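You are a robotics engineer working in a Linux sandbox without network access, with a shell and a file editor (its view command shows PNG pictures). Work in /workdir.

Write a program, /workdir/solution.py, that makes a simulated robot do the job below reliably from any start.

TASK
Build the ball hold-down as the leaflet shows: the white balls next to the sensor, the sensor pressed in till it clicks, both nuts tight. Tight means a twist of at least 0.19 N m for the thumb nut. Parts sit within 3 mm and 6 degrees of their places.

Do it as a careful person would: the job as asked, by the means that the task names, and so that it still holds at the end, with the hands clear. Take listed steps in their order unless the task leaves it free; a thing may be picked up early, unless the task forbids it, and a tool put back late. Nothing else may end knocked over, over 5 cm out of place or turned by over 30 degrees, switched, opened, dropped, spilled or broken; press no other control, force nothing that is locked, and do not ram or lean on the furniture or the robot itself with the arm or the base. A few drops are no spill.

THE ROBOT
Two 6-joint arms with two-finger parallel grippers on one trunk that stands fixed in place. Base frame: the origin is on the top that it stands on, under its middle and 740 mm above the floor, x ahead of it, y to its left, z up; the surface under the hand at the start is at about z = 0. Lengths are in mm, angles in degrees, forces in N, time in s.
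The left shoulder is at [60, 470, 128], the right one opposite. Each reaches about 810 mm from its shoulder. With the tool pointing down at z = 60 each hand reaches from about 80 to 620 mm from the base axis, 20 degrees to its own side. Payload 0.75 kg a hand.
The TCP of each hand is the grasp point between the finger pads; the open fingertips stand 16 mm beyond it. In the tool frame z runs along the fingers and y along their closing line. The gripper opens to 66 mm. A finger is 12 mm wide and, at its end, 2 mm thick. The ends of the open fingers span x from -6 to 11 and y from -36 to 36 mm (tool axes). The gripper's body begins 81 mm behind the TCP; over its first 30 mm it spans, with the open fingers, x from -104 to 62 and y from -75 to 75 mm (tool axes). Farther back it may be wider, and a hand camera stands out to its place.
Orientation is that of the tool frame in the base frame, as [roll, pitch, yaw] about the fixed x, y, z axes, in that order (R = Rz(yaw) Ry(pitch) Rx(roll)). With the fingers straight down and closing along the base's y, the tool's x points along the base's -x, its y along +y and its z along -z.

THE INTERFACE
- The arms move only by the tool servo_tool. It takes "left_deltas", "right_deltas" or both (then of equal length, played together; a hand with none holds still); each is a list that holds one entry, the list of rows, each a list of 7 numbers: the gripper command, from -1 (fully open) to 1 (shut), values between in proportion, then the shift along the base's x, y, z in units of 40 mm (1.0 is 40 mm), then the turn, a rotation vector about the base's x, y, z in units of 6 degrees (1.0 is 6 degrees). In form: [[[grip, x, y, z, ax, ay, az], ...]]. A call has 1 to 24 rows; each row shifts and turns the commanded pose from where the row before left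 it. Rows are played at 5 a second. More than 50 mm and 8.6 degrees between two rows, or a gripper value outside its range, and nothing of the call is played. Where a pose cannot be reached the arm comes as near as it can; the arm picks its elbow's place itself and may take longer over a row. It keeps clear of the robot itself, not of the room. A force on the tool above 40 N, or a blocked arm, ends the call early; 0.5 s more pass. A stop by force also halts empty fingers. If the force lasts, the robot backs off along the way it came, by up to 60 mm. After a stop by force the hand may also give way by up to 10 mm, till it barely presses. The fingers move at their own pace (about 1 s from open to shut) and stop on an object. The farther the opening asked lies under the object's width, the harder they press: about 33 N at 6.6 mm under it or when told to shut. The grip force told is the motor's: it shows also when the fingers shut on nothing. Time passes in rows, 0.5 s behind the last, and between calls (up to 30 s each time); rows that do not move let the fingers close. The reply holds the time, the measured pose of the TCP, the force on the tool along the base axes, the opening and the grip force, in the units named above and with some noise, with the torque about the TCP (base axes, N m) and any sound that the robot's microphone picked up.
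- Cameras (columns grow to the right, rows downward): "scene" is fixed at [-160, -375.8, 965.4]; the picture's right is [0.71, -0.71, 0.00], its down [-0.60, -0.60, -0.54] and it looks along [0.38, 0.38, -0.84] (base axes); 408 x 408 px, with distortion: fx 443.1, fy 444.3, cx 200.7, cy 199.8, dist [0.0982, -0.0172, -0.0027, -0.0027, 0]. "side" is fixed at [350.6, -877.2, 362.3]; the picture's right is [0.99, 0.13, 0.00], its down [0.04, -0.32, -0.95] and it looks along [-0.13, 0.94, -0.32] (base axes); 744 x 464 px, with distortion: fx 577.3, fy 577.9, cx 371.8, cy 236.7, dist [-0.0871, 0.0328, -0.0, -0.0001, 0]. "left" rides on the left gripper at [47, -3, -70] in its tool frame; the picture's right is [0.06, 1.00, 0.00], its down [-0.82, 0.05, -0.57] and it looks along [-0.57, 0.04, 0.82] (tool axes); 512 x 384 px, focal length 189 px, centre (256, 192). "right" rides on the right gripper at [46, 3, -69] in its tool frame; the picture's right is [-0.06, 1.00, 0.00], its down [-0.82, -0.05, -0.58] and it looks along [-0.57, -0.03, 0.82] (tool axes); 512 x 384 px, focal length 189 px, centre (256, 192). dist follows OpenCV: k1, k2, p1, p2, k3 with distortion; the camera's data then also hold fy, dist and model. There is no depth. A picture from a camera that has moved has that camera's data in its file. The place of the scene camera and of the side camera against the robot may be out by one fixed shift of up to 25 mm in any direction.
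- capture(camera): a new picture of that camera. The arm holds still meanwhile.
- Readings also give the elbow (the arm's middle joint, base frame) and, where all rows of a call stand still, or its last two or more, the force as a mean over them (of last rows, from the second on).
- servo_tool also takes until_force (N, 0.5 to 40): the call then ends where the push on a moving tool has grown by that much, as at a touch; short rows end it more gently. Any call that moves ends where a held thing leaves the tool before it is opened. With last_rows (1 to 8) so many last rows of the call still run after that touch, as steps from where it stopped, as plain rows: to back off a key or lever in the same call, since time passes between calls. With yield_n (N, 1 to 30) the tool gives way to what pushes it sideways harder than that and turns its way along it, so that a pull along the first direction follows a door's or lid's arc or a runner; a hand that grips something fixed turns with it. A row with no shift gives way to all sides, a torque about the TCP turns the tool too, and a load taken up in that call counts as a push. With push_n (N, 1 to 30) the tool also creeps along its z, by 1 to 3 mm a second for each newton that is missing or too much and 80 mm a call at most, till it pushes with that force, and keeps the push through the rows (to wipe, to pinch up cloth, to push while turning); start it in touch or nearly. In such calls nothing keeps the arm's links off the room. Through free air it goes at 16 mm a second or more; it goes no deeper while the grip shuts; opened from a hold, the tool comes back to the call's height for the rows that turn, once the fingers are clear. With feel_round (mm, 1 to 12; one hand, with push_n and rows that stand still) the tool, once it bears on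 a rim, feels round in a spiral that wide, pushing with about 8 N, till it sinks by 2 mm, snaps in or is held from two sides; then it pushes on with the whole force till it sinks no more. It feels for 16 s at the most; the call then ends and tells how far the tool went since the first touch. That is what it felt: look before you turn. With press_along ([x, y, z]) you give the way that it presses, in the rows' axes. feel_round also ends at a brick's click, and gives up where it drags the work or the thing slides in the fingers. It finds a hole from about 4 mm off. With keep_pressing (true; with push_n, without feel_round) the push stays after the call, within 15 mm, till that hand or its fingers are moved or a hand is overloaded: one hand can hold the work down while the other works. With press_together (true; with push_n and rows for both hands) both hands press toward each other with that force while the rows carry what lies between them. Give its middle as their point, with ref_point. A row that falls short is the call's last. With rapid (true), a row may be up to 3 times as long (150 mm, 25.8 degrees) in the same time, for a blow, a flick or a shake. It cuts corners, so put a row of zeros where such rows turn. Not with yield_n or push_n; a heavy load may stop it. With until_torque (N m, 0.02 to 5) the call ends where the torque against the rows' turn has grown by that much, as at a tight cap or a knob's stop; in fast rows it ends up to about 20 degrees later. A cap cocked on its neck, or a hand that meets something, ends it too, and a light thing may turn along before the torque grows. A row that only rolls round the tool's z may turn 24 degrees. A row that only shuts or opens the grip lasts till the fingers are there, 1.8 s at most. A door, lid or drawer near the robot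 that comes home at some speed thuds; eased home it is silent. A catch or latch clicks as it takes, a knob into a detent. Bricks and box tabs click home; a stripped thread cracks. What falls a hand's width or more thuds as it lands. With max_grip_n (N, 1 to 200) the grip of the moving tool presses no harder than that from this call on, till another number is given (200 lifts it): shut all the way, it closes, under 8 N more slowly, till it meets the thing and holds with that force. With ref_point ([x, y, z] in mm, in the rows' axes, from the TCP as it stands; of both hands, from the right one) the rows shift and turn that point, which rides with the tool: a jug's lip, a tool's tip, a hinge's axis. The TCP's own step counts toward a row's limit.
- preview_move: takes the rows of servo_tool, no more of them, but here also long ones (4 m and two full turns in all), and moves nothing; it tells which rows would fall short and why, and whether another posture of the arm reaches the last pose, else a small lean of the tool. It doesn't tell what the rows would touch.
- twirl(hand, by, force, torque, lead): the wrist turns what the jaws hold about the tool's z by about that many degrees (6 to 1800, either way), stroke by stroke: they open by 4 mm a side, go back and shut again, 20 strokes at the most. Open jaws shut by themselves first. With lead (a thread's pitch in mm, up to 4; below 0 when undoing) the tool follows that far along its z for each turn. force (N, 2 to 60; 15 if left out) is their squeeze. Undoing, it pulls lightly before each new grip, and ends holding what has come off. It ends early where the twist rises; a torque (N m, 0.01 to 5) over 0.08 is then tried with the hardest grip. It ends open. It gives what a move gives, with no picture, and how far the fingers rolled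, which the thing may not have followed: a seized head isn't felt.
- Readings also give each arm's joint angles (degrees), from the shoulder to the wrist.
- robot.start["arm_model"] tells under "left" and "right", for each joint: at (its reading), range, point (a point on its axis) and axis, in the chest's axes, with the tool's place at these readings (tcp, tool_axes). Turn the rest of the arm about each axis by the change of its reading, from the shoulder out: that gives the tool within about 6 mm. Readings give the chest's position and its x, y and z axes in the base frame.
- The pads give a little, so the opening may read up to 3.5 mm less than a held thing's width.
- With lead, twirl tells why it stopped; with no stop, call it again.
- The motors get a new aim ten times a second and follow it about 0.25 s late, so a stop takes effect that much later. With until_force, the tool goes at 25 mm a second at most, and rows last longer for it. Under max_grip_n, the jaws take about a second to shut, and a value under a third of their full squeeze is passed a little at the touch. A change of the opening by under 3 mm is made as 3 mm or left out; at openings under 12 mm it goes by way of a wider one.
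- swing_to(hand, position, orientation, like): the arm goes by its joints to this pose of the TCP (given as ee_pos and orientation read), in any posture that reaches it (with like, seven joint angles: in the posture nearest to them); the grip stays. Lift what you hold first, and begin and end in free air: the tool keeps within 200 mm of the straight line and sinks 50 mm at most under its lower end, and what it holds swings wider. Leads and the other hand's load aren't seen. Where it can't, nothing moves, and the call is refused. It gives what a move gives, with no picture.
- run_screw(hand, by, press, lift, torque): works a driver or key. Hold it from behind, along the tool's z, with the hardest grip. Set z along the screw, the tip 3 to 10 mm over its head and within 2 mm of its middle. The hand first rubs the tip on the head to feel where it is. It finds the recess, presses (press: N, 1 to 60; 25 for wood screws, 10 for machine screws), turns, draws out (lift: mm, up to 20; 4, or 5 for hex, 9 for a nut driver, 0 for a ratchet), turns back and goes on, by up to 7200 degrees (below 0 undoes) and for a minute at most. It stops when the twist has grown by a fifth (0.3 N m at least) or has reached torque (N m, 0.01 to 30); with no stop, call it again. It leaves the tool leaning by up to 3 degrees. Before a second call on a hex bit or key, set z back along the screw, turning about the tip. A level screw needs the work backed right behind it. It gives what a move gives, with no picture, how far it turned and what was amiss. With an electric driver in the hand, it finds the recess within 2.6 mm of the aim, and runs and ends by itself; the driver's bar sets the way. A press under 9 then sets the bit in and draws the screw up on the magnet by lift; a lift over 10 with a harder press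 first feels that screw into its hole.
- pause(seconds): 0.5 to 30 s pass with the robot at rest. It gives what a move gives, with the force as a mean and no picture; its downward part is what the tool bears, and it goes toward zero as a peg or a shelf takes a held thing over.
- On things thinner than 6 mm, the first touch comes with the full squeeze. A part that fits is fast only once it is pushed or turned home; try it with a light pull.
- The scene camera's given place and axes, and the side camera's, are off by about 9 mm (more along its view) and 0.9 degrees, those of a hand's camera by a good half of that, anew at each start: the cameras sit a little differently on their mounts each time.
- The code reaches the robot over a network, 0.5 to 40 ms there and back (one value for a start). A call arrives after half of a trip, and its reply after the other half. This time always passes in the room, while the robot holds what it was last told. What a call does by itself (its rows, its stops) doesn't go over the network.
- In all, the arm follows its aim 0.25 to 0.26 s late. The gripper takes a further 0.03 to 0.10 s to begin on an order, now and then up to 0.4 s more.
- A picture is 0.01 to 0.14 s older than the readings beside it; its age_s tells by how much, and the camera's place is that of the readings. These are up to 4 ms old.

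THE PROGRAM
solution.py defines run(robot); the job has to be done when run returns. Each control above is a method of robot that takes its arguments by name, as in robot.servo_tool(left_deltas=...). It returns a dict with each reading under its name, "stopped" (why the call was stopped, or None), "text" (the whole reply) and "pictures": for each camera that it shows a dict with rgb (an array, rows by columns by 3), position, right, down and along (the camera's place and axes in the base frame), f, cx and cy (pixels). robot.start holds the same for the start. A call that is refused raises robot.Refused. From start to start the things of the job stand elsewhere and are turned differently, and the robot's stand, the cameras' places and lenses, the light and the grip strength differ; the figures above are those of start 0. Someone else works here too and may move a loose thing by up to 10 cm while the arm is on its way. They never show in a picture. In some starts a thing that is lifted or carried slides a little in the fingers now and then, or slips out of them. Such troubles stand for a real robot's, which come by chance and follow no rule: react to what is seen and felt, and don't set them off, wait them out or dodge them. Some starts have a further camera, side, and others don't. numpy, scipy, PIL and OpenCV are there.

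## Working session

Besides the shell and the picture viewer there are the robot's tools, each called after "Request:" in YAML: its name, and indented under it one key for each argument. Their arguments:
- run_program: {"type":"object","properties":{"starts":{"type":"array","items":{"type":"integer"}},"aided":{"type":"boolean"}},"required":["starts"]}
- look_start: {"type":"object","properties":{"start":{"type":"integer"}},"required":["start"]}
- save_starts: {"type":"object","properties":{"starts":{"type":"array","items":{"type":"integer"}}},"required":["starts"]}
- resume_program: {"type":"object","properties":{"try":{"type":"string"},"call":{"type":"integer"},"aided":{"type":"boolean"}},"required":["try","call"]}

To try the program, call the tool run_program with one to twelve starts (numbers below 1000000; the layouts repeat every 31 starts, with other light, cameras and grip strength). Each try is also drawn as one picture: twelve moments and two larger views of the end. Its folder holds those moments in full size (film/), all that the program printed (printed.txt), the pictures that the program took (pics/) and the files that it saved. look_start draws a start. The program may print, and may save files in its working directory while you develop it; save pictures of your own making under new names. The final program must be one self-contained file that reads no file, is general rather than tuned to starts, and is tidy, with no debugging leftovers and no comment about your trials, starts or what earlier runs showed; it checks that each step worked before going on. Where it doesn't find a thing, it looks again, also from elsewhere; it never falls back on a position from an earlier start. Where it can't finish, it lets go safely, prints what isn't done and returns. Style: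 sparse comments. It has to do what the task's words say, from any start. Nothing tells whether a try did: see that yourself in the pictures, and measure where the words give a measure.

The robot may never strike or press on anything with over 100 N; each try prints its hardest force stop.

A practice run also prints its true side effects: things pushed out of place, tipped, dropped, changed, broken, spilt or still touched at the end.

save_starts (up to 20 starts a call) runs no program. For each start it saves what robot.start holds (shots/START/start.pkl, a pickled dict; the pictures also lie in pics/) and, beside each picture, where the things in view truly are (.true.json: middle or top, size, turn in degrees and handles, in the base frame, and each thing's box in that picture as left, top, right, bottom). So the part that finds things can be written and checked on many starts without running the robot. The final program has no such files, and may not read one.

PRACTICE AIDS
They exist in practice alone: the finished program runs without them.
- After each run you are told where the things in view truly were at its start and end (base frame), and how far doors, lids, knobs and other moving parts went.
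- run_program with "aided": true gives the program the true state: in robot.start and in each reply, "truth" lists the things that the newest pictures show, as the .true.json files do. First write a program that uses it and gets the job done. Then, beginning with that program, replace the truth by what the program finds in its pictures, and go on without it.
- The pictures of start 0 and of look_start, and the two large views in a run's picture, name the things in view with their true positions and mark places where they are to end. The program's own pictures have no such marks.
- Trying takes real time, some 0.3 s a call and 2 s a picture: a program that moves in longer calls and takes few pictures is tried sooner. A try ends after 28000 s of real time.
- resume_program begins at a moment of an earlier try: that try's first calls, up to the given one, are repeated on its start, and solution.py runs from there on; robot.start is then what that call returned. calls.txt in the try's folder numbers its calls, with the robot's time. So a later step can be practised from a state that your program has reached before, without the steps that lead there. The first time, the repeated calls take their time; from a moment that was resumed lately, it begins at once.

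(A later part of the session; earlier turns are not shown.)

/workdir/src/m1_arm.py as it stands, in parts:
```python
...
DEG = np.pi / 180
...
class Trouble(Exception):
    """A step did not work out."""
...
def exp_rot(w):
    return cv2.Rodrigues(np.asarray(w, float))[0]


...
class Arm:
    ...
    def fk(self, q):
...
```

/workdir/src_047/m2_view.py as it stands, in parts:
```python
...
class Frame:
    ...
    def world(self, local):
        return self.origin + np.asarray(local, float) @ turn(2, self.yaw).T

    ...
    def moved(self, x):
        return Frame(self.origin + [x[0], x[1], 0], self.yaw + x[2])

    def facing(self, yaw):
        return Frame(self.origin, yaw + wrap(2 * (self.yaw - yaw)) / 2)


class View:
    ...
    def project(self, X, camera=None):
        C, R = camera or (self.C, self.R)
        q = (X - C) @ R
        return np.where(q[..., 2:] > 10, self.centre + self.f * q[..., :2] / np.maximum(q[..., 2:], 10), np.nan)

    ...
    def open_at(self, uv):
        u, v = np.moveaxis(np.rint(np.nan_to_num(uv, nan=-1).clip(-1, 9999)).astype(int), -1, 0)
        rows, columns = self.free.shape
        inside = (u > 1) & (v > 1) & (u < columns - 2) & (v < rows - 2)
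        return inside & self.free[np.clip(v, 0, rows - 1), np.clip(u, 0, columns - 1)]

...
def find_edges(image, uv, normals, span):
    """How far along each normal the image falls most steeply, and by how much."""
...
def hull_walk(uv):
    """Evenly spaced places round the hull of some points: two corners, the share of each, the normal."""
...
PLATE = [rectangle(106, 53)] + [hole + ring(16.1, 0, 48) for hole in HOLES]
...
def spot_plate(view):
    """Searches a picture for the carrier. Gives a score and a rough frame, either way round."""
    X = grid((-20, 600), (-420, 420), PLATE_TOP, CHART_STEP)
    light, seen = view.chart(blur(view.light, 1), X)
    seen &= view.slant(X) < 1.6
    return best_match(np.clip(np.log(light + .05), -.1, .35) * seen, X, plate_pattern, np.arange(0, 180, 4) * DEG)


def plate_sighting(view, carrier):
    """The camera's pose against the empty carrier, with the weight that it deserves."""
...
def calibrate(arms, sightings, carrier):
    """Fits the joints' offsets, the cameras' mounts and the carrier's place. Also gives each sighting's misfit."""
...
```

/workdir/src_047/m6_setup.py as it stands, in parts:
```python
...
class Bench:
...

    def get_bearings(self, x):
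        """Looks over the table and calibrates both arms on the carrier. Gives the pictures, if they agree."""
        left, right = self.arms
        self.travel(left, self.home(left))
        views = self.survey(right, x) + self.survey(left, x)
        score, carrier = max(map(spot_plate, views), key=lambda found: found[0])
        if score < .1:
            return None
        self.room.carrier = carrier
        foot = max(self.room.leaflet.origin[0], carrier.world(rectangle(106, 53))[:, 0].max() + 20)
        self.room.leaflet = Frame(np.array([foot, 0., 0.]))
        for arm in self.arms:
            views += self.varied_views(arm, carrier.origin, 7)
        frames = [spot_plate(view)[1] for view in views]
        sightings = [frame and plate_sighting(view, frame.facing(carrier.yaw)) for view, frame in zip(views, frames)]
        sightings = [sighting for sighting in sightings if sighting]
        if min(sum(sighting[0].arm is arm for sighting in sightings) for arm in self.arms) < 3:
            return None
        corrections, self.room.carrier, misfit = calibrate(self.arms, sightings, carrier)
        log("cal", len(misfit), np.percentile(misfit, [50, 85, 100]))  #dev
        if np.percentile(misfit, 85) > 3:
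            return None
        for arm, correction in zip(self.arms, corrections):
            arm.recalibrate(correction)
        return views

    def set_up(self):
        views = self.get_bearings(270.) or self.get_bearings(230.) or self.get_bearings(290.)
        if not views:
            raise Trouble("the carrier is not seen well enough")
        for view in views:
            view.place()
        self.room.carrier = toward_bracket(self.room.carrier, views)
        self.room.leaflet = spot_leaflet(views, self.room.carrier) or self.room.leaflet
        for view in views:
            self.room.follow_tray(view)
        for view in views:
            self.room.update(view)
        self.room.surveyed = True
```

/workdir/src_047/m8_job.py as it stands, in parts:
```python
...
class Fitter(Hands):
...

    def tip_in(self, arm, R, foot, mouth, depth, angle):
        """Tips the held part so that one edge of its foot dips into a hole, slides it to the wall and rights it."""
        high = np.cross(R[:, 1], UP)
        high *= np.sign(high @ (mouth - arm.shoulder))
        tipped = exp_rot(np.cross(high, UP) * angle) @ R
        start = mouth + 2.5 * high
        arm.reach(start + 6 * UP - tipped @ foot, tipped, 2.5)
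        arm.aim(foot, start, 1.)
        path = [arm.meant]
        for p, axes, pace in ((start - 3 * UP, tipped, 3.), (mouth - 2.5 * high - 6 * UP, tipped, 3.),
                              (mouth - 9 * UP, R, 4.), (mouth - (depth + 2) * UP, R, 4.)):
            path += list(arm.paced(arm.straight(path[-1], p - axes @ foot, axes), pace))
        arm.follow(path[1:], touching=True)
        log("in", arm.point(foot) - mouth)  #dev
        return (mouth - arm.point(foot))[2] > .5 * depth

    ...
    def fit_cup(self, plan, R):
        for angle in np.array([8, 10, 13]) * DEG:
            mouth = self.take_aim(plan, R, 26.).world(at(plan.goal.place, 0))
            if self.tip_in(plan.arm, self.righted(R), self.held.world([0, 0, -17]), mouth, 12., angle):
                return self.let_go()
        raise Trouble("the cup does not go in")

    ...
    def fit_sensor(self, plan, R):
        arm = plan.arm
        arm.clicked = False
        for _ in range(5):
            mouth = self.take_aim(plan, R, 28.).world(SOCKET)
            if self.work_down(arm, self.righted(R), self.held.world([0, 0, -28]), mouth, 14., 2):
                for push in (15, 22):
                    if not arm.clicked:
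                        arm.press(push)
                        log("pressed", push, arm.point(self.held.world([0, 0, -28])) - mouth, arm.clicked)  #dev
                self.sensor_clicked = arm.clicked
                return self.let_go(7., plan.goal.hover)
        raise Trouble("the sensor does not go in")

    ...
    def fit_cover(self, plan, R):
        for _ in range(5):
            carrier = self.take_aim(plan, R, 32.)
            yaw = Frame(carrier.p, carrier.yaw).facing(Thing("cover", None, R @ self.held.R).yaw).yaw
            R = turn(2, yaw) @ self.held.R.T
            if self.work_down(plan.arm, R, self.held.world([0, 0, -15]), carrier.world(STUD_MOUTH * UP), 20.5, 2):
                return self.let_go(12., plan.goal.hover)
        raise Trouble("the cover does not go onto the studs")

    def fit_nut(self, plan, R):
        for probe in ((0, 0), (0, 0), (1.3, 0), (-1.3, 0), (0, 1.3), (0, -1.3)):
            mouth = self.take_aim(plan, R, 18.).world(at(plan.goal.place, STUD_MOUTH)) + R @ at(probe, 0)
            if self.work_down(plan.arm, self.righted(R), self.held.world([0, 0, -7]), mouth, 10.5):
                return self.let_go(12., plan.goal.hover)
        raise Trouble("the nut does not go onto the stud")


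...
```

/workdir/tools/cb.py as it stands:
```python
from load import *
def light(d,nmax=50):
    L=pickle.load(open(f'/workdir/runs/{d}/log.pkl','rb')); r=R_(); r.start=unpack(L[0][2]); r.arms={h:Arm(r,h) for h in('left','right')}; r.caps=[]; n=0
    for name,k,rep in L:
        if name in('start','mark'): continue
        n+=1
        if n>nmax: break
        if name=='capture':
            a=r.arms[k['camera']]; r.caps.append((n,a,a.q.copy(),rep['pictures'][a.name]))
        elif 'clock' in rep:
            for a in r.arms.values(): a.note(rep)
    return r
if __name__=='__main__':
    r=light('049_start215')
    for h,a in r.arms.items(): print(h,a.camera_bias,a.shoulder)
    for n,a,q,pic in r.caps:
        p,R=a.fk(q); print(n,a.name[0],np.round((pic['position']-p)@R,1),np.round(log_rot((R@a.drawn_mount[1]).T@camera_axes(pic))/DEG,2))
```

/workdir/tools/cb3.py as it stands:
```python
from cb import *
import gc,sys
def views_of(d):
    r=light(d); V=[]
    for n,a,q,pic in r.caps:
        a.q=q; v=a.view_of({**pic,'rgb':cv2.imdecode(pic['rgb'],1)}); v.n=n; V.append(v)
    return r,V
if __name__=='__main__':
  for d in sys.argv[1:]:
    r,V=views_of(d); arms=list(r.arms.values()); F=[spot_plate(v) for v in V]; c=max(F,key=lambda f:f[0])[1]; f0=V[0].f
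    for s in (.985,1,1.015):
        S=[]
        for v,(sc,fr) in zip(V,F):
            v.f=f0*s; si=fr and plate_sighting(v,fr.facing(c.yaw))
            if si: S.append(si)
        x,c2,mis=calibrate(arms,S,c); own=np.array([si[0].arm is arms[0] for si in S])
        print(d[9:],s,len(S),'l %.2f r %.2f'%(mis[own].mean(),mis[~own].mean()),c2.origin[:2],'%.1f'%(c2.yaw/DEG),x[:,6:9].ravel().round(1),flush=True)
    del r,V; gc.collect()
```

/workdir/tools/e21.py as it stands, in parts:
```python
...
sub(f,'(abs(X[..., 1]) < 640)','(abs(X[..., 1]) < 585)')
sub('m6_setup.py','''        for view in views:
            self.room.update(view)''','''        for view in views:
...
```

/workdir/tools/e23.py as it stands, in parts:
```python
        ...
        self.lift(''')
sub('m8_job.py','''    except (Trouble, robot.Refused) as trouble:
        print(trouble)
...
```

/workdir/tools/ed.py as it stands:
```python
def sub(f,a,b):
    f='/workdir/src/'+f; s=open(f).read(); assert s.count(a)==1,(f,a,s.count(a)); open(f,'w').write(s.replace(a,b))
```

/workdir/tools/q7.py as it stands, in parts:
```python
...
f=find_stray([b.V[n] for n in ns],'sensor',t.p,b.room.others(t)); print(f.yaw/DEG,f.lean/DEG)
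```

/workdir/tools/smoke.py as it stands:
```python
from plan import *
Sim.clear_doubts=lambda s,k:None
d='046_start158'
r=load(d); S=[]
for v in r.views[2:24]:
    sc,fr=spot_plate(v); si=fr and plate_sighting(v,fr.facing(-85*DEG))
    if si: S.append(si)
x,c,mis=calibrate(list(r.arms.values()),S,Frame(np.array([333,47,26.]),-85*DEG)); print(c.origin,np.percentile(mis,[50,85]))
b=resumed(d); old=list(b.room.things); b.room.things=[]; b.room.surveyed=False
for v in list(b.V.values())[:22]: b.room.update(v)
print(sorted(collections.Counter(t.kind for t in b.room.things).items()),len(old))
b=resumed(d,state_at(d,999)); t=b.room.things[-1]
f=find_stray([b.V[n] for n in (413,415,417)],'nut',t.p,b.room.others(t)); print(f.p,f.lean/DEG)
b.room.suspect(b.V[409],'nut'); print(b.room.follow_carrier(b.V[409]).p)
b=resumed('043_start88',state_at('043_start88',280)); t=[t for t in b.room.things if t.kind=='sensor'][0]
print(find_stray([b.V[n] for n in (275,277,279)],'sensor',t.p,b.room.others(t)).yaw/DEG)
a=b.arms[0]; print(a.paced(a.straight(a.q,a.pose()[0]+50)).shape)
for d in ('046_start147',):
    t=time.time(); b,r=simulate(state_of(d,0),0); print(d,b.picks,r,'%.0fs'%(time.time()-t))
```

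```bash
cd /workdir/tools; cat > cb4.py <<'E'
from cb3 import *
def edges(v,c):
    """edge points of the plate after the PnP fit: local 3D points, normals, measured pixels"""
    si=plate_sighting(v,c)
    if not si: return None
    cam=si[1],si[2]; X=[];N=[];U=[]
    for part,(im,least) in zip(PLATE,[(v.light,.06)]+[(-v.light,.06)]*6):
        o=v.project(part,cam); a,b,t,n=hull_walk(o)
        if not len(a): continue
        uv=o[a]*(1-t)+o[b]*t; za,zb=((part[a]-cam[0])@cam[1])[:,2:],((part[b]-cam[0])@cam[1])[:,2:]; s=t/zb/((1-t)/za+t/zb)
        keep=v.open_at(uv); g,fall=find_edges(im,uv,n,2.); keep&=(fall>least)&(abs(g)<1.2)
        X.append((part[a]*(1-s)+part[b]*s)[keep]); N.append(n[keep]); U.append((uv+g[:,None]*n)[keep])
    return v,np.vstack(X),np.vstack(N),np.vstack(U),si
for d in sys.argv[1:]:
    r,V=views_of(d); arms=list(r.arms.values()); F=[spot_plate(v) for v in V]; c=max(F,key=lambda f:f[0])[1]
    E=[e for v,(sc,fr) in zip(V,F) for e in [fr and edges(v,fr.facing(c.yaw))] if e]
    x0,c2,mis=calibrate(arms,[e[4] for e in E],c)
    for ai,a in enumerate(arms):
        own=[e for e in E if e[0].arm is a]
        def res(z,use):
            y=z[:12]*np.r_[[DEG]*6,[1]*3,[DEG]*3]; fr=c2.moved([z[12],z[13],z[14]*DEG]); ex=z[15:]*use; out=[]
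            for v,X,N,U,_ in own:
                X,N,U=X[::3],N[::3],U[::3]
                q=v.reading+y[:6]; ld=np.sin(q[1]+a.crank)+.6*np.sin(q[1]+q[2]); q=q+np.r_[0,ex[4]*(ld-1),ex[5]*(np.sin(q[1]+q[2])-.9),0,0,0]*DEG
                p,T=a.fk(q); C=p+T@(a.drawn_mount[0]+y[6:9]); R=T@a.drawn_mount[1]@exp_rot(y[9:]); w=(fr.world(X)-C)@R; u=w[:,:2]/w[:,2:]
                uv=v.centre+ex[1:3]+v.f*(1+ex[0]/100)*u*(1+ex[3]/100*(u**2).sum(1,keepdims=True)); out.append(((uv-U)*N).sum(1)/.5)
            return np.concatenate(out+[z/np.r_[1.2,.6,.6,2,2,2,5,5,5,.4,.4,.4,3,3,1,2,3,3,3,1,1]])
        z0=np.r_[x0[ai]/np.r_[[DEG]*6,[1]*3,[DEG]*3],np.zeros(9)]; row=[]
        for nm,use in (('none',[0]*6),('f',[1,0,0,0,0,0]),('fc',[1,1,1,0,0,0]),('fck',[1,1,1,1,0,0]),('all',[1]*6)):
            s=least_squares(res,z0,args=(np.array(use),),max_nfev=6); row+=[nm,'%.2f'%(.5*s.fun[:-21].std())]
        print(d[9:],a.name[0],*row,s.x[15:].round(1),flush=True)
    del r,V,E; gc.collect()
E
timeout 250 python cb4.py 049_start215 047_start170 047_start171 047_start179 047_start167
```

```text
215 l none 0.36 f 0.36 fc 0.35 fck 0.35 all 0.35 [ 0.4 -0.2 -0.2  0.7 -0.   0.3]
215 r none 0.53 f 0.53 fc 0.51 fck 0.50 all 0.49 [0.8 1.5 0.7 1.1 0.2 1. ]
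170 l none 0.54 f 0.53 fc 0.52 fck 0.52 all 0.50 [ 0.2  0.5 -2.   0.5 -0.4 -0.6]
170 r none 0.25 f 0.24 fc 0.24 fck 0.24 all 0.24 [ 0.4 -0.3  0.4 -0.3 -0.1  0. ]
171 l none 0.48 f 0.48 fc 0.46 fck 0.46 all 0.43 [ 0.6 -0.8  1.4  0.3  0.2 -1.3]
171 r none 0.30 f 0.30 fc 0.30 fck 0.30 all 0.29 [ 0.   0.4 -0.5  0.2  0.2  0.5]
179 l none 0.21 f 0.21 fc 0.21 fck 0.21 all 0.21 [ 0.1  0.   0.1 -0.   0.  -0. ]
179 r none 0.20 f 0.20 fc 0.20 fck 0.20 all 0.20 [-0.2  0.   0.2 -0.1  0.  -0.1]
167 l none 0.38 f 0.37 fc 0.36 fck 0.36 all 0.35 [ 0.5 -0.3  0.2  0.3  0.2 -0.8]
167 r none 0.32 f 0.32 fc 0.32 fck 0.32 all 0.31 [ 0.1  0.1 -0.7 -0.1 -0.   0.8]
```

```bash
cd /workdir/tools; cat > e2.py <<'E'
from ed import *
sub('m8_job.py','''    def tip_in(self, arm, R, foot, mouth, depth, angle):''','''    def balk(self, text):
        """Makes later plans shun the posture in which a part would not go in."""
        self.busy.mishaps.append(self.busy.meant)
        return Trouble(text)

    def tip_in(self, arm, R, foot, mouth, depth, angle, lead):''')
sub('m8_job.py','start = mouth + 2.5 * high','start = mouth + lead * high')
sub('m8_job.py','''        for angle in np.array([8, 10, 13]) * DEG:''','''        for angle, lead in ((8, 2.5), (10, 2.5), (13, 2.5), (13, 5.), (13, 0.)):''')
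sub('m8_job.py','mouth, 12., angle):','mouth, 12., angle * DEG, lead):')
for t in ("the cup does not go in","the sensor does not go in","the cover does not go onto the studs","the nut does not go onto the stud"):
    sub('m8_job.py','raise Trouble("%s")'%t,'raise self.balk("%s")'%t)
sub('m6_setup.py','def get_bearings(self, x):','def get_bearings(self, x, tolerance):')
sub('m6_setup.py','np.percentile(misfit, 85) > 3:','np.percentile(misfit, 85) > tolerance:')
sub('m6_setup.py','self.get_bearings(270.) or self.get_bearings(230.) or self.get_bearings(290.)','self.get_bearings(270., 3.) or self.get_bearings(230., 3.5) or self.get_bearings(290., 5.)')
E
python e2.py; cd ..; diff -r src_047 src | grep -E '^[<>]' | cut -c1-150; ./build.sh x0.py; cd tools; timeout 200 python smoke.py 2>&1 | tail -7; awk 'length>120 && !/#dev$/' ../src/m*.py
```

```text
<         a = Arm.__new__(Arm); a.mishaps = []; a.tints = []; vars(a).update(d); a.robot = robot; b.arms.append(a)
>         a = Arm.__new__(Arm); a.mishaps = []; a.tints = []; vars(a).update(d); a.robot = robot; a.calibrated = True; a.camera_shifts = d['camera_shi
<     lost = clicked = False
>     lost = clicked = calibrated = False
<         p, R = self.pose()
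<         self.drawn_mount = np.array([47.3, -2.83 * self.side, -70.]), R.T @ camera_axes(picture)
<         self.camera_bias = picture["position"] - p - R @ self.drawn_mount[0]
>         self.drawn_mount = np.array([47.3, -2.83 * self.side, -70.]), self.pose()[1].T @ camera_axes(picture)
>         self.camera_shifts = .1 * np.eye(6, 7)
<         self.offset = x[:6].copy()
>         self.offset, self.calibrated = x[:6].copy(), True
>         """A camera's given place is off the drawn one by a shift in the base frame and one in the tool's.
>         Both are learnt from the pictures before the calibration."""
<         reading = self.ik(picture["position"] - self.camera_bias - R @ self.drawn_mount[0], R)
<         return View(picture, self, reading)
>         p, ways = picture["position"] - R @ self.drawn_mount[0], np.c_[np.eye(3), R]
>         if not self.calibrated:
>             self.camera_shifts = np.vstack([self.camera_shifts, np.c_[ways, p - self.pose()[0]]])
>         shifts = np.linalg.lstsq(self.camera_shifts[:, :6], self.camera_shifts[:, 6], rcond=None)[0]
>         return View(picture, self, self.ik(p - ways @ shifts, R))
<     def get_bearings(self, x):
>     def get_bearings(self, x, tolerance):
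<         if np.percentile(misfit, 85) > 3:
>         if np.percentile(misfit, 85) > tolerance:
<         views = self.get_bearings(270.) or self.get_bearings(230.) or self.get_bearings(290.)
>         views = self.get_bearings(270., 3.) or self.get_bearings(230., 3.5) or self.get_bearings(290., 5.)
<     def tip_in(self, arm, R, foot, mouth, depth, angle):
>     def balk(self, text):
>         """Makes later plans shun the posture in which a part would not go in."""
>         self.busy.mishaps.append(self.busy.meant)
>         return Trouble(text)
> 
>     def tip_in(self, arm, R, foot, mouth, depth, angle, lead):
<         start = mouth + 2.5 * high
>         start = mouth + lead * high
<         for angle in np.array([8, 10, 13]) * DEG:
>         for angle, lead in ((8, 2.5), (10, 2.5), (13, 2.5), (13, 5.), (13, 0.)):
<             if self.tip_in(plan.arm, self.righted(R), self.held.world([0, 0, -17]), mouth, 12., angle):
>             if self.tip_in(plan.arm, self.righted(R), self.held.world([0, 0, -17]), mouth, 12., angle * DEG, lead):
<         raise Trouble("the cup does not go in")
>         raise self.balk("the cup does not go in")
<         raise Trouble("the sensor does not go in")
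>         raise self.balk("the sensor does not go in")
<         raise Trouble("the cover does not go onto the studs")
>         raise self.balk("the cover does not go onto the studs")
<         raise Trouble("the nut does not go onto the stud")
>         raise self.balk("the nut does not go onto the stud")
2274 ../solution.py
[327.91  49.54  26.  ] [1.39 2.16]
[('cover', 1), ('cup', 6), ('nut', 2), ('sensor', 1), ('steel', 4), ('white', 2)] 16
[265.82  48.86  10.95] 90.0
[327.39  48.9   25.79]
-160.34859403822037
(4, 6)
046_start147 18 ok sweeps [300. 300.] 21s
```

Request:
run_program:
  starts: [215,246,218,224,225,228,230,232,235,237,239,242]

```text
start 215: the program ran to its end; ended at 1064 s after 664 calls; force stops 0; side effects: none; picture: runs/050_start215/film.png
truly, at the start (base frame, mm): ball carrier middle [298.0, 12.0, 31.0], turned -69.0 degrees; ball cup middle [94.0, 75.0, 11.0], turned -105.0 degrees; ball cup middle [117.0, -96.0, 11.0], turned 33.0 degrees; ball cup middle [236.0, 200.0, 11.0], turned -109.0 degrees; ball cup middle [212.0, 424.0, 11.0], turned -54.0 degrees; ball cup middle [540.0, 135.0, 11.0], turned -130.0 degrees; ball cup middle [447.0, 110.0, 11.0], turned -42.0 degrees; steel ball middle [290.0, -270.0, 22.0], turned -90.0 degrees; steel ball middle [178.0, -158.0, 13.0], turned 85.0 degrees; steel ball middle [296.0, -334.0, 25.0], turned 148.0 degrees; steel ball middle [126.0, -256.0, 13.0], turned -11.0 degrees; nylon ball middle [422.0, -111.0, 13.0], turned -97.0 degrees; nylon ball middle [174.0, -232.0, 13.0], turned -177.0 degrees; ball cover middle [390.0, 271.0, 14.0], turned -87.0 degrees; thumb nut middle [394.0, -208.0, 7.0], turned 150.0 degrees; thumb nut middle [433.0, -334.0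, 7.0], turned -120.0 degrees
truly, at the end (base frame, mm): ball carrier middle [291.0, 9.0, 31.0], turned -72.0 degrees; ball cup middle [328.0, -16.0, 25.0], turned -87.0 degrees; ball cup middle [259.0, 19.0, 25.0], turned 132.0 degrees; ball cup middle [293.0, 87.0, 25.0], turned -110.0 degrees; ball cup middle [242.0, 70.0, 25.0], turned -147.0 degrees; ball cup middle [276.0, -33.0, 25.0], turned -72.0 degrees; ball cup middle [310.0, 36.0, 25.0], turned 126.0 degrees; steel ball middle [259.0, 19.0, 23.0], turned -112.0 degrees; steel ball middle [242.0, 70.0, 23.0], turned 64.0 degrees; steel ball middle [310.0, 36.0, 23.0], turned -155.0 degrees; steel ball middle [293.0, 87.0, 23.0], turned 24.0 degrees; nylon ball middle [276.0, -33.0, 23.0], turned -160.0 degrees; nylon ball middle [328.0, -16.0, 23.0], turned -119.0 degrees; ball cover middle [285.0, 27.0, 54.0], turned -72.0 degrees; thumb nut middle [255.0, 117.0, 52.0], turned 175.0 degrees; thumb nut middle [315.0, -62.0, 52.0], turned 90.0 degrees
the fingers missed the cup
the sensor clicked home
a nut took a twist of 0.29 N m
a nut took a twist of 0.28 N m
all steps gone through

start 246: the program ran to its end; ended at 1011 s after 632 calls; force stops 0; side effects: none; picture: runs/050_start246/film.png
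truly, at the start (base frame, mm): ball carrier middle [298.0, 12.0, 31.0], turned -69.0 degrees; ball cup middle [94.0, 75.0, 11.0], turned -105.0 degrees; ball cup middle [117.0, -96.0, 11.0], turned 33.0 degrees; ball cup middle [236.0, 200.0, 11.0], turned -109.0 degrees; ball cup middle [212.0, 424.0, 11.0], turned -54.0 degrees; ball cup middle [540.0, 135.0, 11.0], turned -130.0 degrees; ball cup middle [447.0, 110.0, 11.0], turned -42.0 degrees; steel ball middle [290.0, -270.0, 22.0], turned -90.0 degrees; steel ball middle [178.0, -158.0, 13.0], turned 85.0 degrees; steel ball middle [296.0, -334.0, 25.0], turned 148.0 degrees; steel ball middle [126.0, -256.0, 13.0], turned -11.0 degrees; nylon ball middle [422.0, -111.0, 13.0], turned -97.0 degrees; nylon ball middle [174.0, -232.0, 13.0], turned -177.0 degrees; ball cover middle [390.0, 271.0, 14.0], turned -87.0 degrees; thumb nut middle [394.0, -208.0, 7.0], turned 150.0 degrees; thumb nut middle [433.0, -334.0, 7.0], turned -120.0 degrees
truly, at the end (base frame, mm): ball carrier middle [293.0, 11.0, 31.0], turned -72.0 degrees; ball cup middle [330.0, -13.0, 25.0], turned -87.0 degrees; ball cup middle [261.0, 21.0, 25.0], turned 41.0 degrees; ball cup middle [295.0, 89.0, 25.0], turned -105.0 degrees; ball cup middle [244.0, 72.0, 25.0], turned -146.0 degrees; ball cup middle [278.0, -30.0, 25.0], turned 160.0 degrees; ball cup middle [312.0, 38.0, 25.0], turned 123.0 degrees; steel ball middle [312.0, 38.0, 23.0], turned -110.0 degrees; steel ball middle [261.0, 21.0, 23.0], turned 48.0 degrees; steel ball middle [295.0, 89.0, 23.0], turned -105.0 degrees; steel ball middle [244.0, 72.0, 23.0], turned 26.0 degrees; nylon ball middle [278.0, -30.0, 23.0], turned -158.0 degrees; nylon ball middle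 [330.0, -13.0, 23.0], turned -118.0 degrees; ball cover middle [287.0, 30.0, 53.0], turned -72.0 degrees; thumb nut middle [316.0, -60.0, 52.0], turned 106.0 degrees; thumb nut middle [258.0, 119.0, 52.0], turned -62.0 degrees
the cup does not go in
the sensor clicked home
a nut took a twist of 0.28 N m
a nut took a twist of 0.30 N m
all steps gone through

start 218: the program ran to its end; ended at 1098 s after 726 calls; force stops 0; side effects: none; picture: runs/050_start218/film.png
truly, at the start (base frame, mm): ball carrier middle [265.0, 32.0, 31.0], turned -92.0 degrees; ball cup middle [-45.0, 203.0, 11.0], turned -158.0 degrees; ball cup middle [376.0, 97.0, 11.0], turned -93.0 degrees; ball cup middle [120.0, 43.0, 11.0], turned -59.0 degrees; ball cup middle [23.0, 155.0, 11.0], turned -168.0 degrees; ball cup middle [-19.0, 307.0, 11.0], turned 164.0 degrees; ball cup middle [385.0, 175.0, 11.0], turned -153.0 degrees; steel ball middle [278.0, -214.0, 22.0], turned -91.0 degrees; steel ball middle [83.0, -34.0, 13.0], turned 50.0 degrees; steel ball middle [263.0, -347.0, 13.0], turned 8.0 degrees; steel ball middle [139.0, -137.0, 13.0], turned -28.0 degrees; nylon ball middle [279.0, -164.0, 22.0], turned -91.0 degrees; nylon ball middle [86.0, -300.0, 13.0], turned 10.0 degrees; ball cover middle [445.0, 404.0, 14.0], turned 68.0 degrees; thumb nut middle [375.0, -76.0, 7.0], turned -65.0 degrees; thumb nut middle [365.0, -153.0, 7.0], turned 53.0 degrees
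truly, at the end (base frame, mm): ball carrier middle [261.0, 36.0, 31.0], turned -91.0 degrees; ball cup middle [289.0, 109.0, 25.0], turned -147.0 degrees; ball cup middle [235.0, 56.0, 25.0], turned -25.0 degrees; ball cup middle [287.0, 1.0, 25.0], turned -28.0 degrees; ball cup middle [288.0, 55.0, 25.0], turned -77.0 degrees; ball cup middle [236.0, 110.0, 25.0], turned 153.0 degrees; ball cup middle [234.0, 2.0, 25.0], turned -104.0 degrees; steel ball middle [236.0, 110.0, 23.0], turned -89.0 degrees; steel ball middle [289.0, 109.0, 23.0], turned 12.0 degrees; steel ball middle [288.0, 55.0, 23.0], turned -47.0 degrees; nylon ball middle [287.0, 1.0, 23.0], turned -99.0 degrees; nylon ball middle [234.0, 2.0, 23.0], turned 42.0 degrees; ball cover middle [261.0, 56.0, 54.0], turned -91.0 degrees; thumb nut middle [264.0, 150.0, 52.0], turned -71.0 degrees; thumb nut middle [259.0, -38.0, 52.0], turned 5.0 degrees; card sensor middle [259.0, -72.0, 27.0], turned 79.0 degrees
the sensor does not go in
the sensor clicked home
a nut took a twist of 0.24 N m
a nut took a twist of 0.27 N m
all steps gone through

start 224: the program ran to its end; ended at 1086 s after 679 calls; force stops 0; side effects: none; picture: runs/050_start224/film.png
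truly, at the start (base frame, mm): ball carrier middle [284.0, 57.0, 31.0], turned -86.0 degrees; ball cup middle [414.0, -53.0, 11.0], turned 1.0 degrees; ball cup middle [259.0, 255.0, 11.0], turned 19.0 degrees; ball cup middle [215.0, -117.0, 11.0], turned -174.0 degrees; ball cup middle [119.0, 114.0, 11.0], turned 31.0 degrees; ball cup middle [103.0, 206.0, 11.0], turned 29.0 degrees; ball cup middle [92.0, 328.0, 11.0], turned -71.0 degrees; steel ball middle [303.0, -272.0, 25.0], turned 47.0 degrees; steel ball middle [178.0, -207.0, 13.0], turned -52.0 degrees; steel ball middle [224.0, -432.0, 13.0], turned 29.0 degrees; steel ball middle [152.0, -267.0, 13.0], turned -75.0 degrees; nylon ball middle [290.0, -220.0, 22.0], turned -90.0 degrees; nylon ball middle [102.0, -240.0, 13.0], turned 170.0 degrees; ball cover middle [495.0, 360.0, 14.0], turned 131.0 degrees; thumb nut middle [420.0, -136.0, 7.0], turned 51.0 degrees; thumb nut middle [380.0, -236.0, 7.0], turned -26.0 degrees
truly, at the end (base frame, mm): ball carrier middle [282.0, 54.0, 31.0], turned -90.0 degrees; ball cup middle [309.0, 73.0, 25.0], turned -5.0 degrees; ball cup middle [255.0, 73.0, 25.0], turned -6.0 degrees; ball cup middle [256.0, 19.0, 25.0], turned -147.0 degrees; ball cup middle [309.0, 19.0, 25.0], turned 107.0 degrees; ball cup middle [309.0, 127.0, 25.0], turned 85.0 degrees; ball cup middle [255.0, 127.0, 25.0], turned -103.0 degrees; steel ball middle [255.0, 73.0, 23.0], turned 45.0 degrees; steel ball middle [309.0, 73.0, 23.0], turned -1.0 degrees; steel ball middle [309.0, 127.0, 23.0], turned 95.0 degrees; steel ball middle [255.0, 127.0, 23.0], turned -122.0 degrees; nylon ball middle [309.0, 19.0, 23.0], turned -71.0 degrees; nylon ball middle [256.0, 19.0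, 23.0], turned -174.0 degrees; ball cover middle [282.0, 73.0, 53.0], turned 90.0 degrees; thumb nut middle [282.0, 167.0, 52.0], turned 90.0 degrees; thumb nut middle [283.0, -21.0, 52.0], turned -3.0 degrees
the cup is not where it was seen
the sensor clicked home
the nut is not in the hand
the nut is not in the hand
a nut took a twist of 0.32 N m
a nut took a twist of 0.35 N m
all steps gone through

start 225: the program ran to its end; ended at 924 s after 626 calls; force stops 0; side effects: none; picture: runs/050_start225/film.png
truly, at the start (base frame, mm): ball carrier middle [264.0, 39.0, 31.0], turned -85.0 degrees; ball cup middle [197.0, 216.0, 11.0], turned -82.0 degrees; ball cup middle [370.0, 54.0, 11.0], turned -85.0 degrees; ball cup middle [14.0, 149.0, 11.0], turned 36.0 degrees; ball cup middle [404.0, 175.0, 11.0], turned 59.0 degrees; ball cup middle [164.0, 352.0, 11.0], turned -27.0 degrees; ball cup middle [152.0, 141.0, 11.0], turned 95.0 degrees; steel ball middle [286.0, -253.0, 13.0], turned -146.0 degrees; steel ball middle [172.0, -85.0, 13.0], turned 178.0 degrees; steel ball middle [245.0, -341.0, 13.0], turned -74.0 degrees; steel ball middle [92.0, -133.0, 13.0], turned -155.0 degrees; nylon ball middle [322.0, -131.0, 13.0], turned -80.0 degrees; nylon ball middle [141.0, -304.0, 13.0], turned 34.0 degrees; ball cover middle [483.0, 350.0, 14.0], turned 164.0 degrees; thumb nut middle [375.0, -55.0, 7.0], turned -15.0 degrees; thumb nut middle [387.0, -161.0, 7.0], turned 13.0 degrees
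truly, at the end (base frame, mm): ball carrier middle [253.0, 36.0, 31.0], turned -87.0 degrees; ball cup middle [279.0, 57.0, 25.0], turned -64.0 degrees; ball cup middle [222.0, 108.0, 25.0], turned 134.0 degrees; ball cup middle [225.0, 54.0, 25.0], turned 164.0 degrees; ball cup middle [227.0, 0.0, 25.0], turned 79.0 degrees; ball cup middle [281.0, 3.0, 25.0], turned -118.0 degrees; ball cup middle [276.0, 110.0, 25.0], turned 34.0 degrees; steel ball middle [276.0, 110.0, 23.0], turned -70.0 degrees; steel ball middle [279.0, 57.0, 23.0], turned 178.0 degrees; steel ball middle [222.0, 108.0, 23.0], turned -67.0 degrees; steel ball middle [225.0, 54.0, 23.0], turned -100.0 degrees; nylon ball middle [281.0, 3.0, 23.0], turned -98.0 degrees; nylon ball middle [227.0, 0.0, 23.0], turned 101.0 degrees; ball cover middle [252.0, 56.0, 53.0], turned 93.0 degrees; thumb nut middle [257.0, -39.0, 52.0], turned -50.0 degrees; thumb nut middle [247.0, 149.0, 52.0], turned 50.0 degrees
the sensor clicked home
a nut took a twist of 0.25 N m
a nut took a twist of 0.26 N m
all steps gone through

start 228: the program ran to its end; ended at 1038 s after 651 calls; force stops 0; side effects: none; picture: runs/050_start228/film.png
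truly, at the start (base frame, mm): ball carrier middle [251.0, 16.0, 31.0], turned -93.0 degrees; ball cup middle [73.0, 198.0, 11.0], turned -163.0 degrees; ball cup middle [367.0, -93.0, 11.0], turned 42.0 degrees; ball cup middle [117.0, 11.0, 11.0], turned 134.0 degrees; ball cup middle [185.0, 486.0, 11.0], turned -16.0 degrees; ball cup middle [401.0, 89.0, 11.0], turned 172.0 degrees; ball cup middle [323.0, 211.0, 11.0], turned -164.0 degrees; steel ball middle [133.0, -165.0, 22.0], turned -93.0 degrees; steel ball middle [65.0, -108.0, 25.0], turned -91.0 degrees; steel ball middle [261.0, -323.0, 13.0], turned 98.0 degrees; steel ball middle [83.0, -162.0, 22.0], turned -93.0 degrees; nylon ball middle [277.0, -150.0, 13.0], turned 8.0 degrees; nylon ball middle [200.0, -271.0, 13.0], turned -121.0 degrees; ball cover middle [437.0, 368.0, 14.0], turned -86.0 degrees; thumb nut middle [406.0, -212.0, 7.0], turned -177.0 degrees; thumb nut middle [311.0, -321.0, 7.0], turned -80.0 degrees
truly, at the end (base frame, mm): ball carrier middle [241.0, 16.0, 31.0], turned -91.0 degrees; ball cup middle [269.0, 90.0, 25.0], turned -124.0 degrees; ball cup middle [214.0, 36.0, 25.0], turned 35.0 degrees; ball cup middle [268.0, -18.0, 25.0], turned -153.0 degrees; ball cup middle [215.0, 90.0, 25.0], turned -153.0 degrees; ball cup middle [269.0, 35.0, 25.0], turned -136.0 degrees; ball cup middle [213.0, -18.0, 25.0], turned 161.0 degrees; steel ball middle [269.0, 35.0, 23.0], turned -49.0 degrees; steel ball middle [269.0, 90.0, 23.0], turned -68.0 degrees; steel ball middle [214.0, 36.0, 23.0], turned -179.0 degrees; steel ball middle [215.0, 90.0, 23.0], turned -152.0 degrees; nylon ball middle [268.0, -18.0, 23.0], turned -31.0 degrees; nylon ball middle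 [213.0, -18.0, 23.0], turned -139.0 degrees; ball cover middle [242.0, 35.0, 53.0], turned -91.0 degrees; thumb nut middle [243.0, 130.0, 52.0], turned -126.0 degrees; thumb nut middle [240.0, -58.0, 52.0], turned -70.0 degrees
the fingers missed the cup
the right arm was stopped on its way
the sensor clicked home
a nut took a twist of 0.26 N m
a nut took a twist of 0.36 N m
all steps gone through

start 230: the program ran to its end; ended at 916 s after 587 calls; force stops 0; side effects: none; picture: runs/050_start230/film.png
truly, at the start (base frame, mm): ball carrier middle [260.0, 45.0, 31.0], turned -90.0 degrees; ball cup middle [124.0, 37.0, 11.0], turned -167.0 degrees; ball cup middle [261.0, 264.0, 11.0], turned -23.0 degrees; ball cup middle [369.0, 176.0, 11.0], turned 147.0 degrees; ball cup middle [69.0, 152.0, 11.0], turned -33.0 degrees; ball cup middle [145.0, 241.0, 11.0], turned 18.0 degrees; ball cup middle [258.0, 348.0, 11.0], turned -23.0 degrees; steel ball middle [209.0, -196.0, 25.0], turned -135.0 degrees; steel ball middle [99.0, -104.0, 13.0], turned -56.0 degrees; steel ball middle [205.0, -265.0, 25.0], turned 16.0 degrees; steel ball middle [50.0, -175.0, 13.0], turned -48.0 degrees; nylon ball middle [152.0, -65.0, 13.0], turned 74.0 degrees; nylon ball middle [117.0, -216.0, 13.0], turned -40.0 degrees; ball cover middle [392.0, 418.0, 14.0], turned -65.0 degrees; thumb nut middle [401.0, 17.0, 7.0], turned -162.0 degrees; thumb nut middle [320.0, -259.0, 7.0], turned 88.0 degrees
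truly, at the end (base frame, mm): ball carrier middle [251.0, 42.0, 31.0], turned -92.0 degrees; ball cup middle [276.0, 6.0, 25.0], turned -139.0 degrees; ball cup middle [224.0, 62.0, 25.0], turned -46.0 degrees; ball cup middle [227.0, 116.0, 25.0], turned 95.0 degrees; ball cup middle [279.0, 60.0, 25.0], turned -44.0 degrees; ball cup middle [280.0, 114.0, 25.0], turned 27.0 degrees; ball cup middle [222.0, 8.0, 25.0], turned -35.0 degrees; steel ball middle [224.0, 62.0, 23.0], turned -122.0 degrees; steel ball middle [279.0, 60.0, 23.0], turned 2.0 degrees; steel ball middle [227.0, 116.0, 23.0], turned 26.0 degrees; steel ball middle [280.0, 114.0, 23.0], turned -75.0 degrees; nylon ball middle [222.0, 8.0, 23.0], turned 112.0 degrees; nylon ball middle [276.0, 6.0, 23.0], turned -62.0 degrees; ball cover middle [251.0, 62.0, 53.0], turned -92.0 degrees; thumb nut middle [256.0, 155.0, 52.0], turned -167.0 degrees; thumb nut middle [248.0, -33.0, 52.0], turned 123.0 degrees
the sensor is not where it was seen
the sensor clicked home
the cover is not where it was seen
a nut took a twist of 0.35 N m
a nut took a twist of 0.40 N m
all steps gone through

start 232: the program ran to its end; ended at 324 s after 215 calls; force stops 0; side effects: none; picture: runs/050_start232/film.png
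truly, at the start (base frame, mm): ball carrier middle [267.0, -10.0, 31.0], turned -176.0 degrees; ball cup middle [172.0, 314.0, 11.0], turned 26.0 degrees; ball cup middle [261.0, 224.0, 11.0], turned -93.0 degrees; ball cup middle [394.0, 172.0, 11.0], turned 91.0 degrees; ball cup middle [114.0, 148.0, 11.0], turned 114.0 degrees; ball cup middle [20.0, 282.0, 11.0], turned 96.0 degrees; ball cup middle [370.0, 268.0, 11.0], turned -102.0 degrees; steel ball middle [265.0, -264.0, 25.0], turned 8.0 degrees; steel ball middle [356.0, -108.0, 13.0], turned 6.0 degrees; steel ball middle [310.0, -412.0, 13.0], turned -41.0 degrees; steel ball middle [99.0, -195.0, 13.0], turned -27.0 degrees; nylon ball middle [355.0, -170.0, 13.0], turned 156.0 degrees; nylon ball middle [133.0, -335.0, 13.0], turned -25.0 degrees; ball cover middle [466.0, 408.0, 14.0], turned 140.0 degrees; thumb nut middle [457.0, -248.0, 7.0], turned -112.0 degrees; thumb nut middle [403.0, -205.0, 7.0], turned 17.0 degrees
truly, at the end (base frame, mm): ball carrier middle [266.0, -9.0, 31.0], turned -176.0 degrees; ball cup middle [288.0, -35.0, 25.0], turned 136.0 degrees; ball cup middle [284.0, 19.0, 25.0], turned -104.0 degrees; ball cup middle [337.0, 23.0, 25.0], turned 120.0 degrees; ball cup middle [230.0, 16.0, 25.0], turned 44.0 degrees; ball cup middle [-44.0, 349.0, 11.0], turned 100.0 degrees; ball cup middle [234.0, -38.0, 25.0], turned -135.0 degrees; steel ball middle [265.0, -264.0, 25.0], turned 8.0 degrees; steel ball middle [356.0, -108.0, 13.0], turned 6.0 degrees; steel ball middle [310.0, -412.0, 13.0], turned -41.0 degrees; steel ball middle [99.0, -195.0, 13.0], turned -27.0 degrees; nylon ball middle [355.0, -170.0, 13.0], turned 156.0 degrees; nylon ball middle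 [133.0, -335.0, 13.0], turned -25.0 degrees; ball cover middle [466.0, 408.0, 14.0], turned 140.0 degrees; thumb nut middle [457.0, -248.0, 7.0], turned -112.0 degrees; thumb nut middle [403.0, -205.0, 7.0], turned 17.0 degrees
the cup is not where it was seen
the left arm was stopped on its way
no clear way for the left arm
no clear way for the left arm
no clear way for the left arm
no clear way for the left arm
no clear way for the left arm
no clear way for the left arm
no clear way for the left arm
no clear way for the left arm
no clear way for the left arm
gave up on the cup
not done: the cups, the steel balls, the white balls, the sensor, pressing the sensor home, the cover, the nuts, tightening the nuts

start 235: the program ran to its end; ended at 1098 s after 767 calls; force stops 0; side effects: none; picture: runs/050_start235/film.png
truly, at the start (base frame, mm): ball carrier middle [318.0, -19.0, 31.0], turned -88.0 degrees; ball cup middle [228.0, 215.0, 11.0], turned 85.0 degrees; ball cup middle [296.0, 184.0, 11.0], turned 83.0 degrees; ball cup middle [159.0, 169.0, 11.0], turned -127.0 degrees; ball cup middle [168.0, 300.0, 11.0], turned -175.0 degrees; ball cup middle [541.0, 250.0, 11.0], turned 109.0 degrees; ball cup middle [158.0, -48.0, 11.0], turned 5.0 degrees; steel ball middle [290.0, -270.0, 22.0], turned -90.0 degrees; steel ball middle [164.0, -118.0, 13.0], turned -73.0 degrees; steel ball middle [290.0, -320.0, 22.0], turned -90.0 degrees; steel ball middle [74.0, -198.0, 13.0], turned 42.0 degrees; nylon ball middle [276.0, -143.0, 13.0], turned 95.0 degrees; nylon ball middle [234.0, -312.0, 25.0], turned 38.0 degrees; ball cover middle [395.0, 290.0, 14.0], turned -90.0 degrees; thumb nut middle [409.0, -77.0, 7.0], turned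 31.0 degrees; thumb nut middle [508.0, -293.0, 7.0], turned -63.0 degrees
truly, at the end (base frame, mm): ball carrier middle [309.0, -19.0, 31.0], turned -89.0 degrees; ball cup middle [283.0, -54.0, 25.0], turned 76.0 degrees; ball cup middle [281.0, 54.0, 25.0], turned -17.0 degrees; ball cup middle [336.0, 1.0, 25.0], turned -98.0 degrees; ball cup middle [335.0, 55.0, 25.0], turned 164.0 degrees; ball cup middle [337.0, -53.0, 25.0], turned 119.0 degrees; ball cup middle [282.0, 0.0, 25.0], turned -17.0 degrees; steel ball middle [281.0, 54.0, 23.0], turned -111.0 degrees; steel ball middle [282.0, 0.0, 23.0], turned -95.0 degrees; steel ball middle [335.0, 55.0, 23.0], turned -32.0 degrees; steel ball middle [336.0, 1.0, 23.0], turned 16.0 degrees; nylon ball middle [283.0, -54.0, 23.0], turned 145.0 degrees; nylon ball middle [337.0, -53.0, 23.0], turned 55.0 degrees; ball cover middle [309.0, 0.0, 53.0], turned -89.0 degrees; thumb nut middle [311.0, -93.0, 52.0], turned 67.0 degrees; thumb nut middle [307.0, 95.0, 52.0], turned -63.0 degrees
the sensor clicked home
a nut took a twist of 0.23 N m
a nut took a twist of 0.22 N m
all steps gone through

start 237: the program ran to its end; ended at 905 s after 612 calls; force stops 0; side effects: none; picture: runs/050_start237/film.png
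truly, at the start (base frame, mm): ball carrier middle [185.0, -89.0, 31.0], turned -179.0 degrees; ball cup middle [228.0, 244.0, 11.0], turned -134.0 degrees; ball cup middle [384.0, -22.0, 11.0], turned 154.0 degrees; ball cup middle [385.0, 66.0, 11.0], turned -141.0 degrees; ball cup middle [96.0, 145.0, 11.0], turned 112.0 degrees; ball cup middle [176.0, 91.0, 11.0], turned 150.0 degrees; ball cup middle [260.0, 391.0, 11.0], turned -58.0 degrees; steel ball middle [290.0, -270.0, 22.0], turned -90.0 degrees; steel ball middle [184.0, -176.0, 13.0], turned 5.0 degrees; steel ball middle [376.0, -364.0, 13.0], turned 64.0 degrees; steel ball middle [139.0, -232.0, 13.0], turned -83.0 degrees; nylon ball middle [290.0, -220.0, 22.0], turned -90.0 degrees; nylon ball middle [71.0, -227.0, 13.0], turned 63.0 degrees; ball cover middle [378.0, 269.0, 14.0], turned 88.0 degrees; thumb nut middle [449.0, -62.0, 7.0], turned -56.0 degrees; thumb nut middle [413.0, -126.0, 7.0], turned 170.0 degrees
truly, at the end (base frame, mm): ball carrier middle [184.0, -92.0, 31.0], turned 179.0 degrees; ball cup middle [257.0, -66.0, 25.0], turned -121.0 degrees; ball cup middle [204.0, -66.0, 25.0], turned 171.0 degrees; ball cup middle [149.0, -119.0, 25.0], turned -152.0 degrees; ball cup middle [204.0, -120.0, 25.0], turned 141.0 degrees; ball cup middle [258.0, -120.0, 25.0], turned 129.0 degrees; ball cup middle [150.0, -65.0, 25.0], turned -37.0 degrees; steel ball middle [204.0, -66.0, 23.0], turned -95.0 degrees; steel ball middle [257.0, -66.0, 23.0], turned 26.0 degrees; steel ball middle [258.0, -120.0, 23.0], turned 43.0 degrees; steel ball middle [204.0, -120.0, 23.0], turned -65.0 degrees; nylon ball middle [149.0, -119.0, 23.0], turned -15.0 degrees; nylon ball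 middle [150.0, -65.0, 23.0], turned 41.0 degrees; ball cover middle [204.0, -92.0, 53.0], turned 180.0 degrees; thumb nut middle [110.0, -92.0, 52.0], turned -70.0 degrees; thumb nut middle [298.0, -93.0, 52.0], turned 118.0 degrees
the sensor clicked home
a nut took a twist of 0.34 N m
a nut took a twist of 0.32 N m
all steps gone through

start 239: the program ran to its end; ended at 934 s after 601 calls; force stops 0; side effects: none; picture: runs/050_start239/film.png
truly, at the start (base frame, mm): ball carrier middle [295.0, 10.0, 31.0], turned -174.0 degrees; ball cup middle [176.0, -179.0, 11.0], turned -125.0 degrees; ball cup middle [416.0, -137.0, 11.0], turned 78.0 degrees; ball cup middle [291.0, 390.0, 11.0], turned -115.0 degrees; ball cup middle [467.0, 236.0, 11.0], turned -58.0 degrees; ball cup middle [165.0, 253.0, 11.0], turned -114.0 degrees; ball cup middle [30.0, 87.0, 11.0], turned -178.0 degrees; steel ball middle [239.0, -170.0, 13.0], turned 46.0 degrees; steel ball middle [142.0, -313.0, 25.0], turned -55.0 degrees; steel ball middle [243.0, -366.0, 22.0], turned -60.0 degrees; steel ball middle [209.0, -340.0, 25.0], turned 118.0 degrees; nylon ball middle [276.0, -124.0, 13.0], turned -85.0 degrees; nylon ball middle [200.0, -391.0, 22.0], turned -60.0 degrees; ball cover middle [338.0, 231.0, 14.0], turned -98.0 degrees; thumb nut middle [323.0, -235.0, 7.0], turned -50.0 degrees; thumb nut middle [390.0, -257.0, 7.0], turned 42.0 degrees
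truly, at the end (base frame, mm): ball carrier middle [290.0, 17.0, 31.0], turned -173.0 degrees; ball cup middle [259.0, -13.0, 25.0], turned -165.0 degrees; ball cup middle [312.0, -7.0, 25.0], turned 61.0 degrees; ball cup middle [252.0, 40.0, 25.0], turned 149.0 degrees; ball cup middle [306.0, 47.0, 25.0], turned -97.0 degrees; ball cup middle [360.0, 53.0, 25.0], turned -65.0 degrees; ball cup middle [366.0, 0.0, 25.0], turned -176.0 degrees; steel ball middle [312.0, -7.0, 23.0], turned 52.0 degrees; steel ball middle [360.0, 53.0, 23.0], turned -46.0 degrees; steel ball middle [306.0, 47.0, 23.0], turned 3.0 degrees; steel ball middle [366.0, 0.0, 23.0], turned 127.0 degrees; nylon ball middle [259.0, -13.0, 23.0], turned -25.0 degrees; nylon ball middle [252.0, 40.0, 23.0], turned -36.0 degrees; ball cover middle [309.0, 20.0, 53.0], turned 7.0 degrees; thumb nut middle [216.0, 8.0, 52.0], turned -57.0 degrees; thumb nut middle [402.0, 31.0, 52.0], turned 39.0 degrees
the sensor clicked home
a nut took a twist of 0.32 N m
a nut took a twist of 0.32 N m
all steps gone through

start 242: the program ran to its end; ended at 1108 s after 741 calls; force stops 0; side effects: none; picture: runs/050_start242/film.png
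truly, at the start (base frame, mm): ball carrier middle [250.0, 152.0, 31.0], turned -174.0 degrees; ball cup middle [154.0, 279.0, 11.0], turned -62.0 degrees; ball cup middle [84.0, -34.0, 11.0], turned 101.0 degrees; ball cup middle [542.0, 242.0, 11.0], turned 12.0 degrees; ball cup middle [161.0, 0.0, 11.0], turned 148.0 degrees; ball cup middle [240.0, 507.0, 11.0], turned 145.0 degrees; ball cup middle [182.0, 365.0, 11.0], turned -44.0 degrees; steel ball middle [171.0, -191.0, 25.0], turned -23.0 degrees; steel ball middle [238.0, -48.0, 13.0], turned 109.0 degrees; steel ball middle [223.0, -356.0, 13.0], turned 102.0 degrees; steel ball middle [81.0, -216.0, 13.0], turned 113.0 degrees; nylon ball middle [316.0, -55.0, 13.0], turned -172.0 degrees; nylon ball middle [127.0, -293.0, 13.0], turned 141.0 degrees; ball cover middle [345.0, 340.0, 14.0], turned -90.0 degrees; thumb nut middle [301.0, -138.0, 7.0], turned 77.0 degrees; thumb nut middle [404.0, -223.0, 7.0], turned 27.0 degrees
truly, at the end (base frame, mm): ball carrier middle [246.0, 163.0, 31.0], turned -177.0 degrees; ball cup middle [267.0, 137.0, 25.0], turned -54.0 degrees; ball cup middle [211.0, 188.0, 25.0], turned -2.0 degrees; ball cup middle [213.0, 134.0, 25.0], turned -2.0 degrees; ball cup middle [265.0, 190.0, 25.0], turned -178.0 degrees; ball cup middle [319.0, 193.0, 25.0], turned 82.0 degrees; ball cup middle [321.0, 139.0, 25.0], turned 20.0 degrees; steel ball middle [265.0, 190.0, 23.0], turned -6.0 degrees; steel ball middle [267.0, 137.0, 23.0], turned 85.0 degrees; steel ball middle [321.0, 139.0, 23.0], turned 132.0 degrees; steel ball middle [319.0, 193.0, 23.0], turned 155.0 degrees; nylon ball middle [213.0, 134.0, 23.0], turned -154.0 degrees; nylon ball middle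 [211.0, 188.0, 23.0], turned 160.0 degrees; ball cover middle [265.0, 164.0, 54.0], turned 2.0 degrees; thumb nut middle [172.0, 159.0, 52.0], turned 85.0 degrees; thumb nut middle [360.0, 168.0, 52.0], turned -60.0 degrees
the left arm was stopped on its way
the right arm was stopped on its way
the sensor clicked home
a nut took a twist of 0.25 N m
a nut took a twist of 0.27 N m
all steps gone through
```

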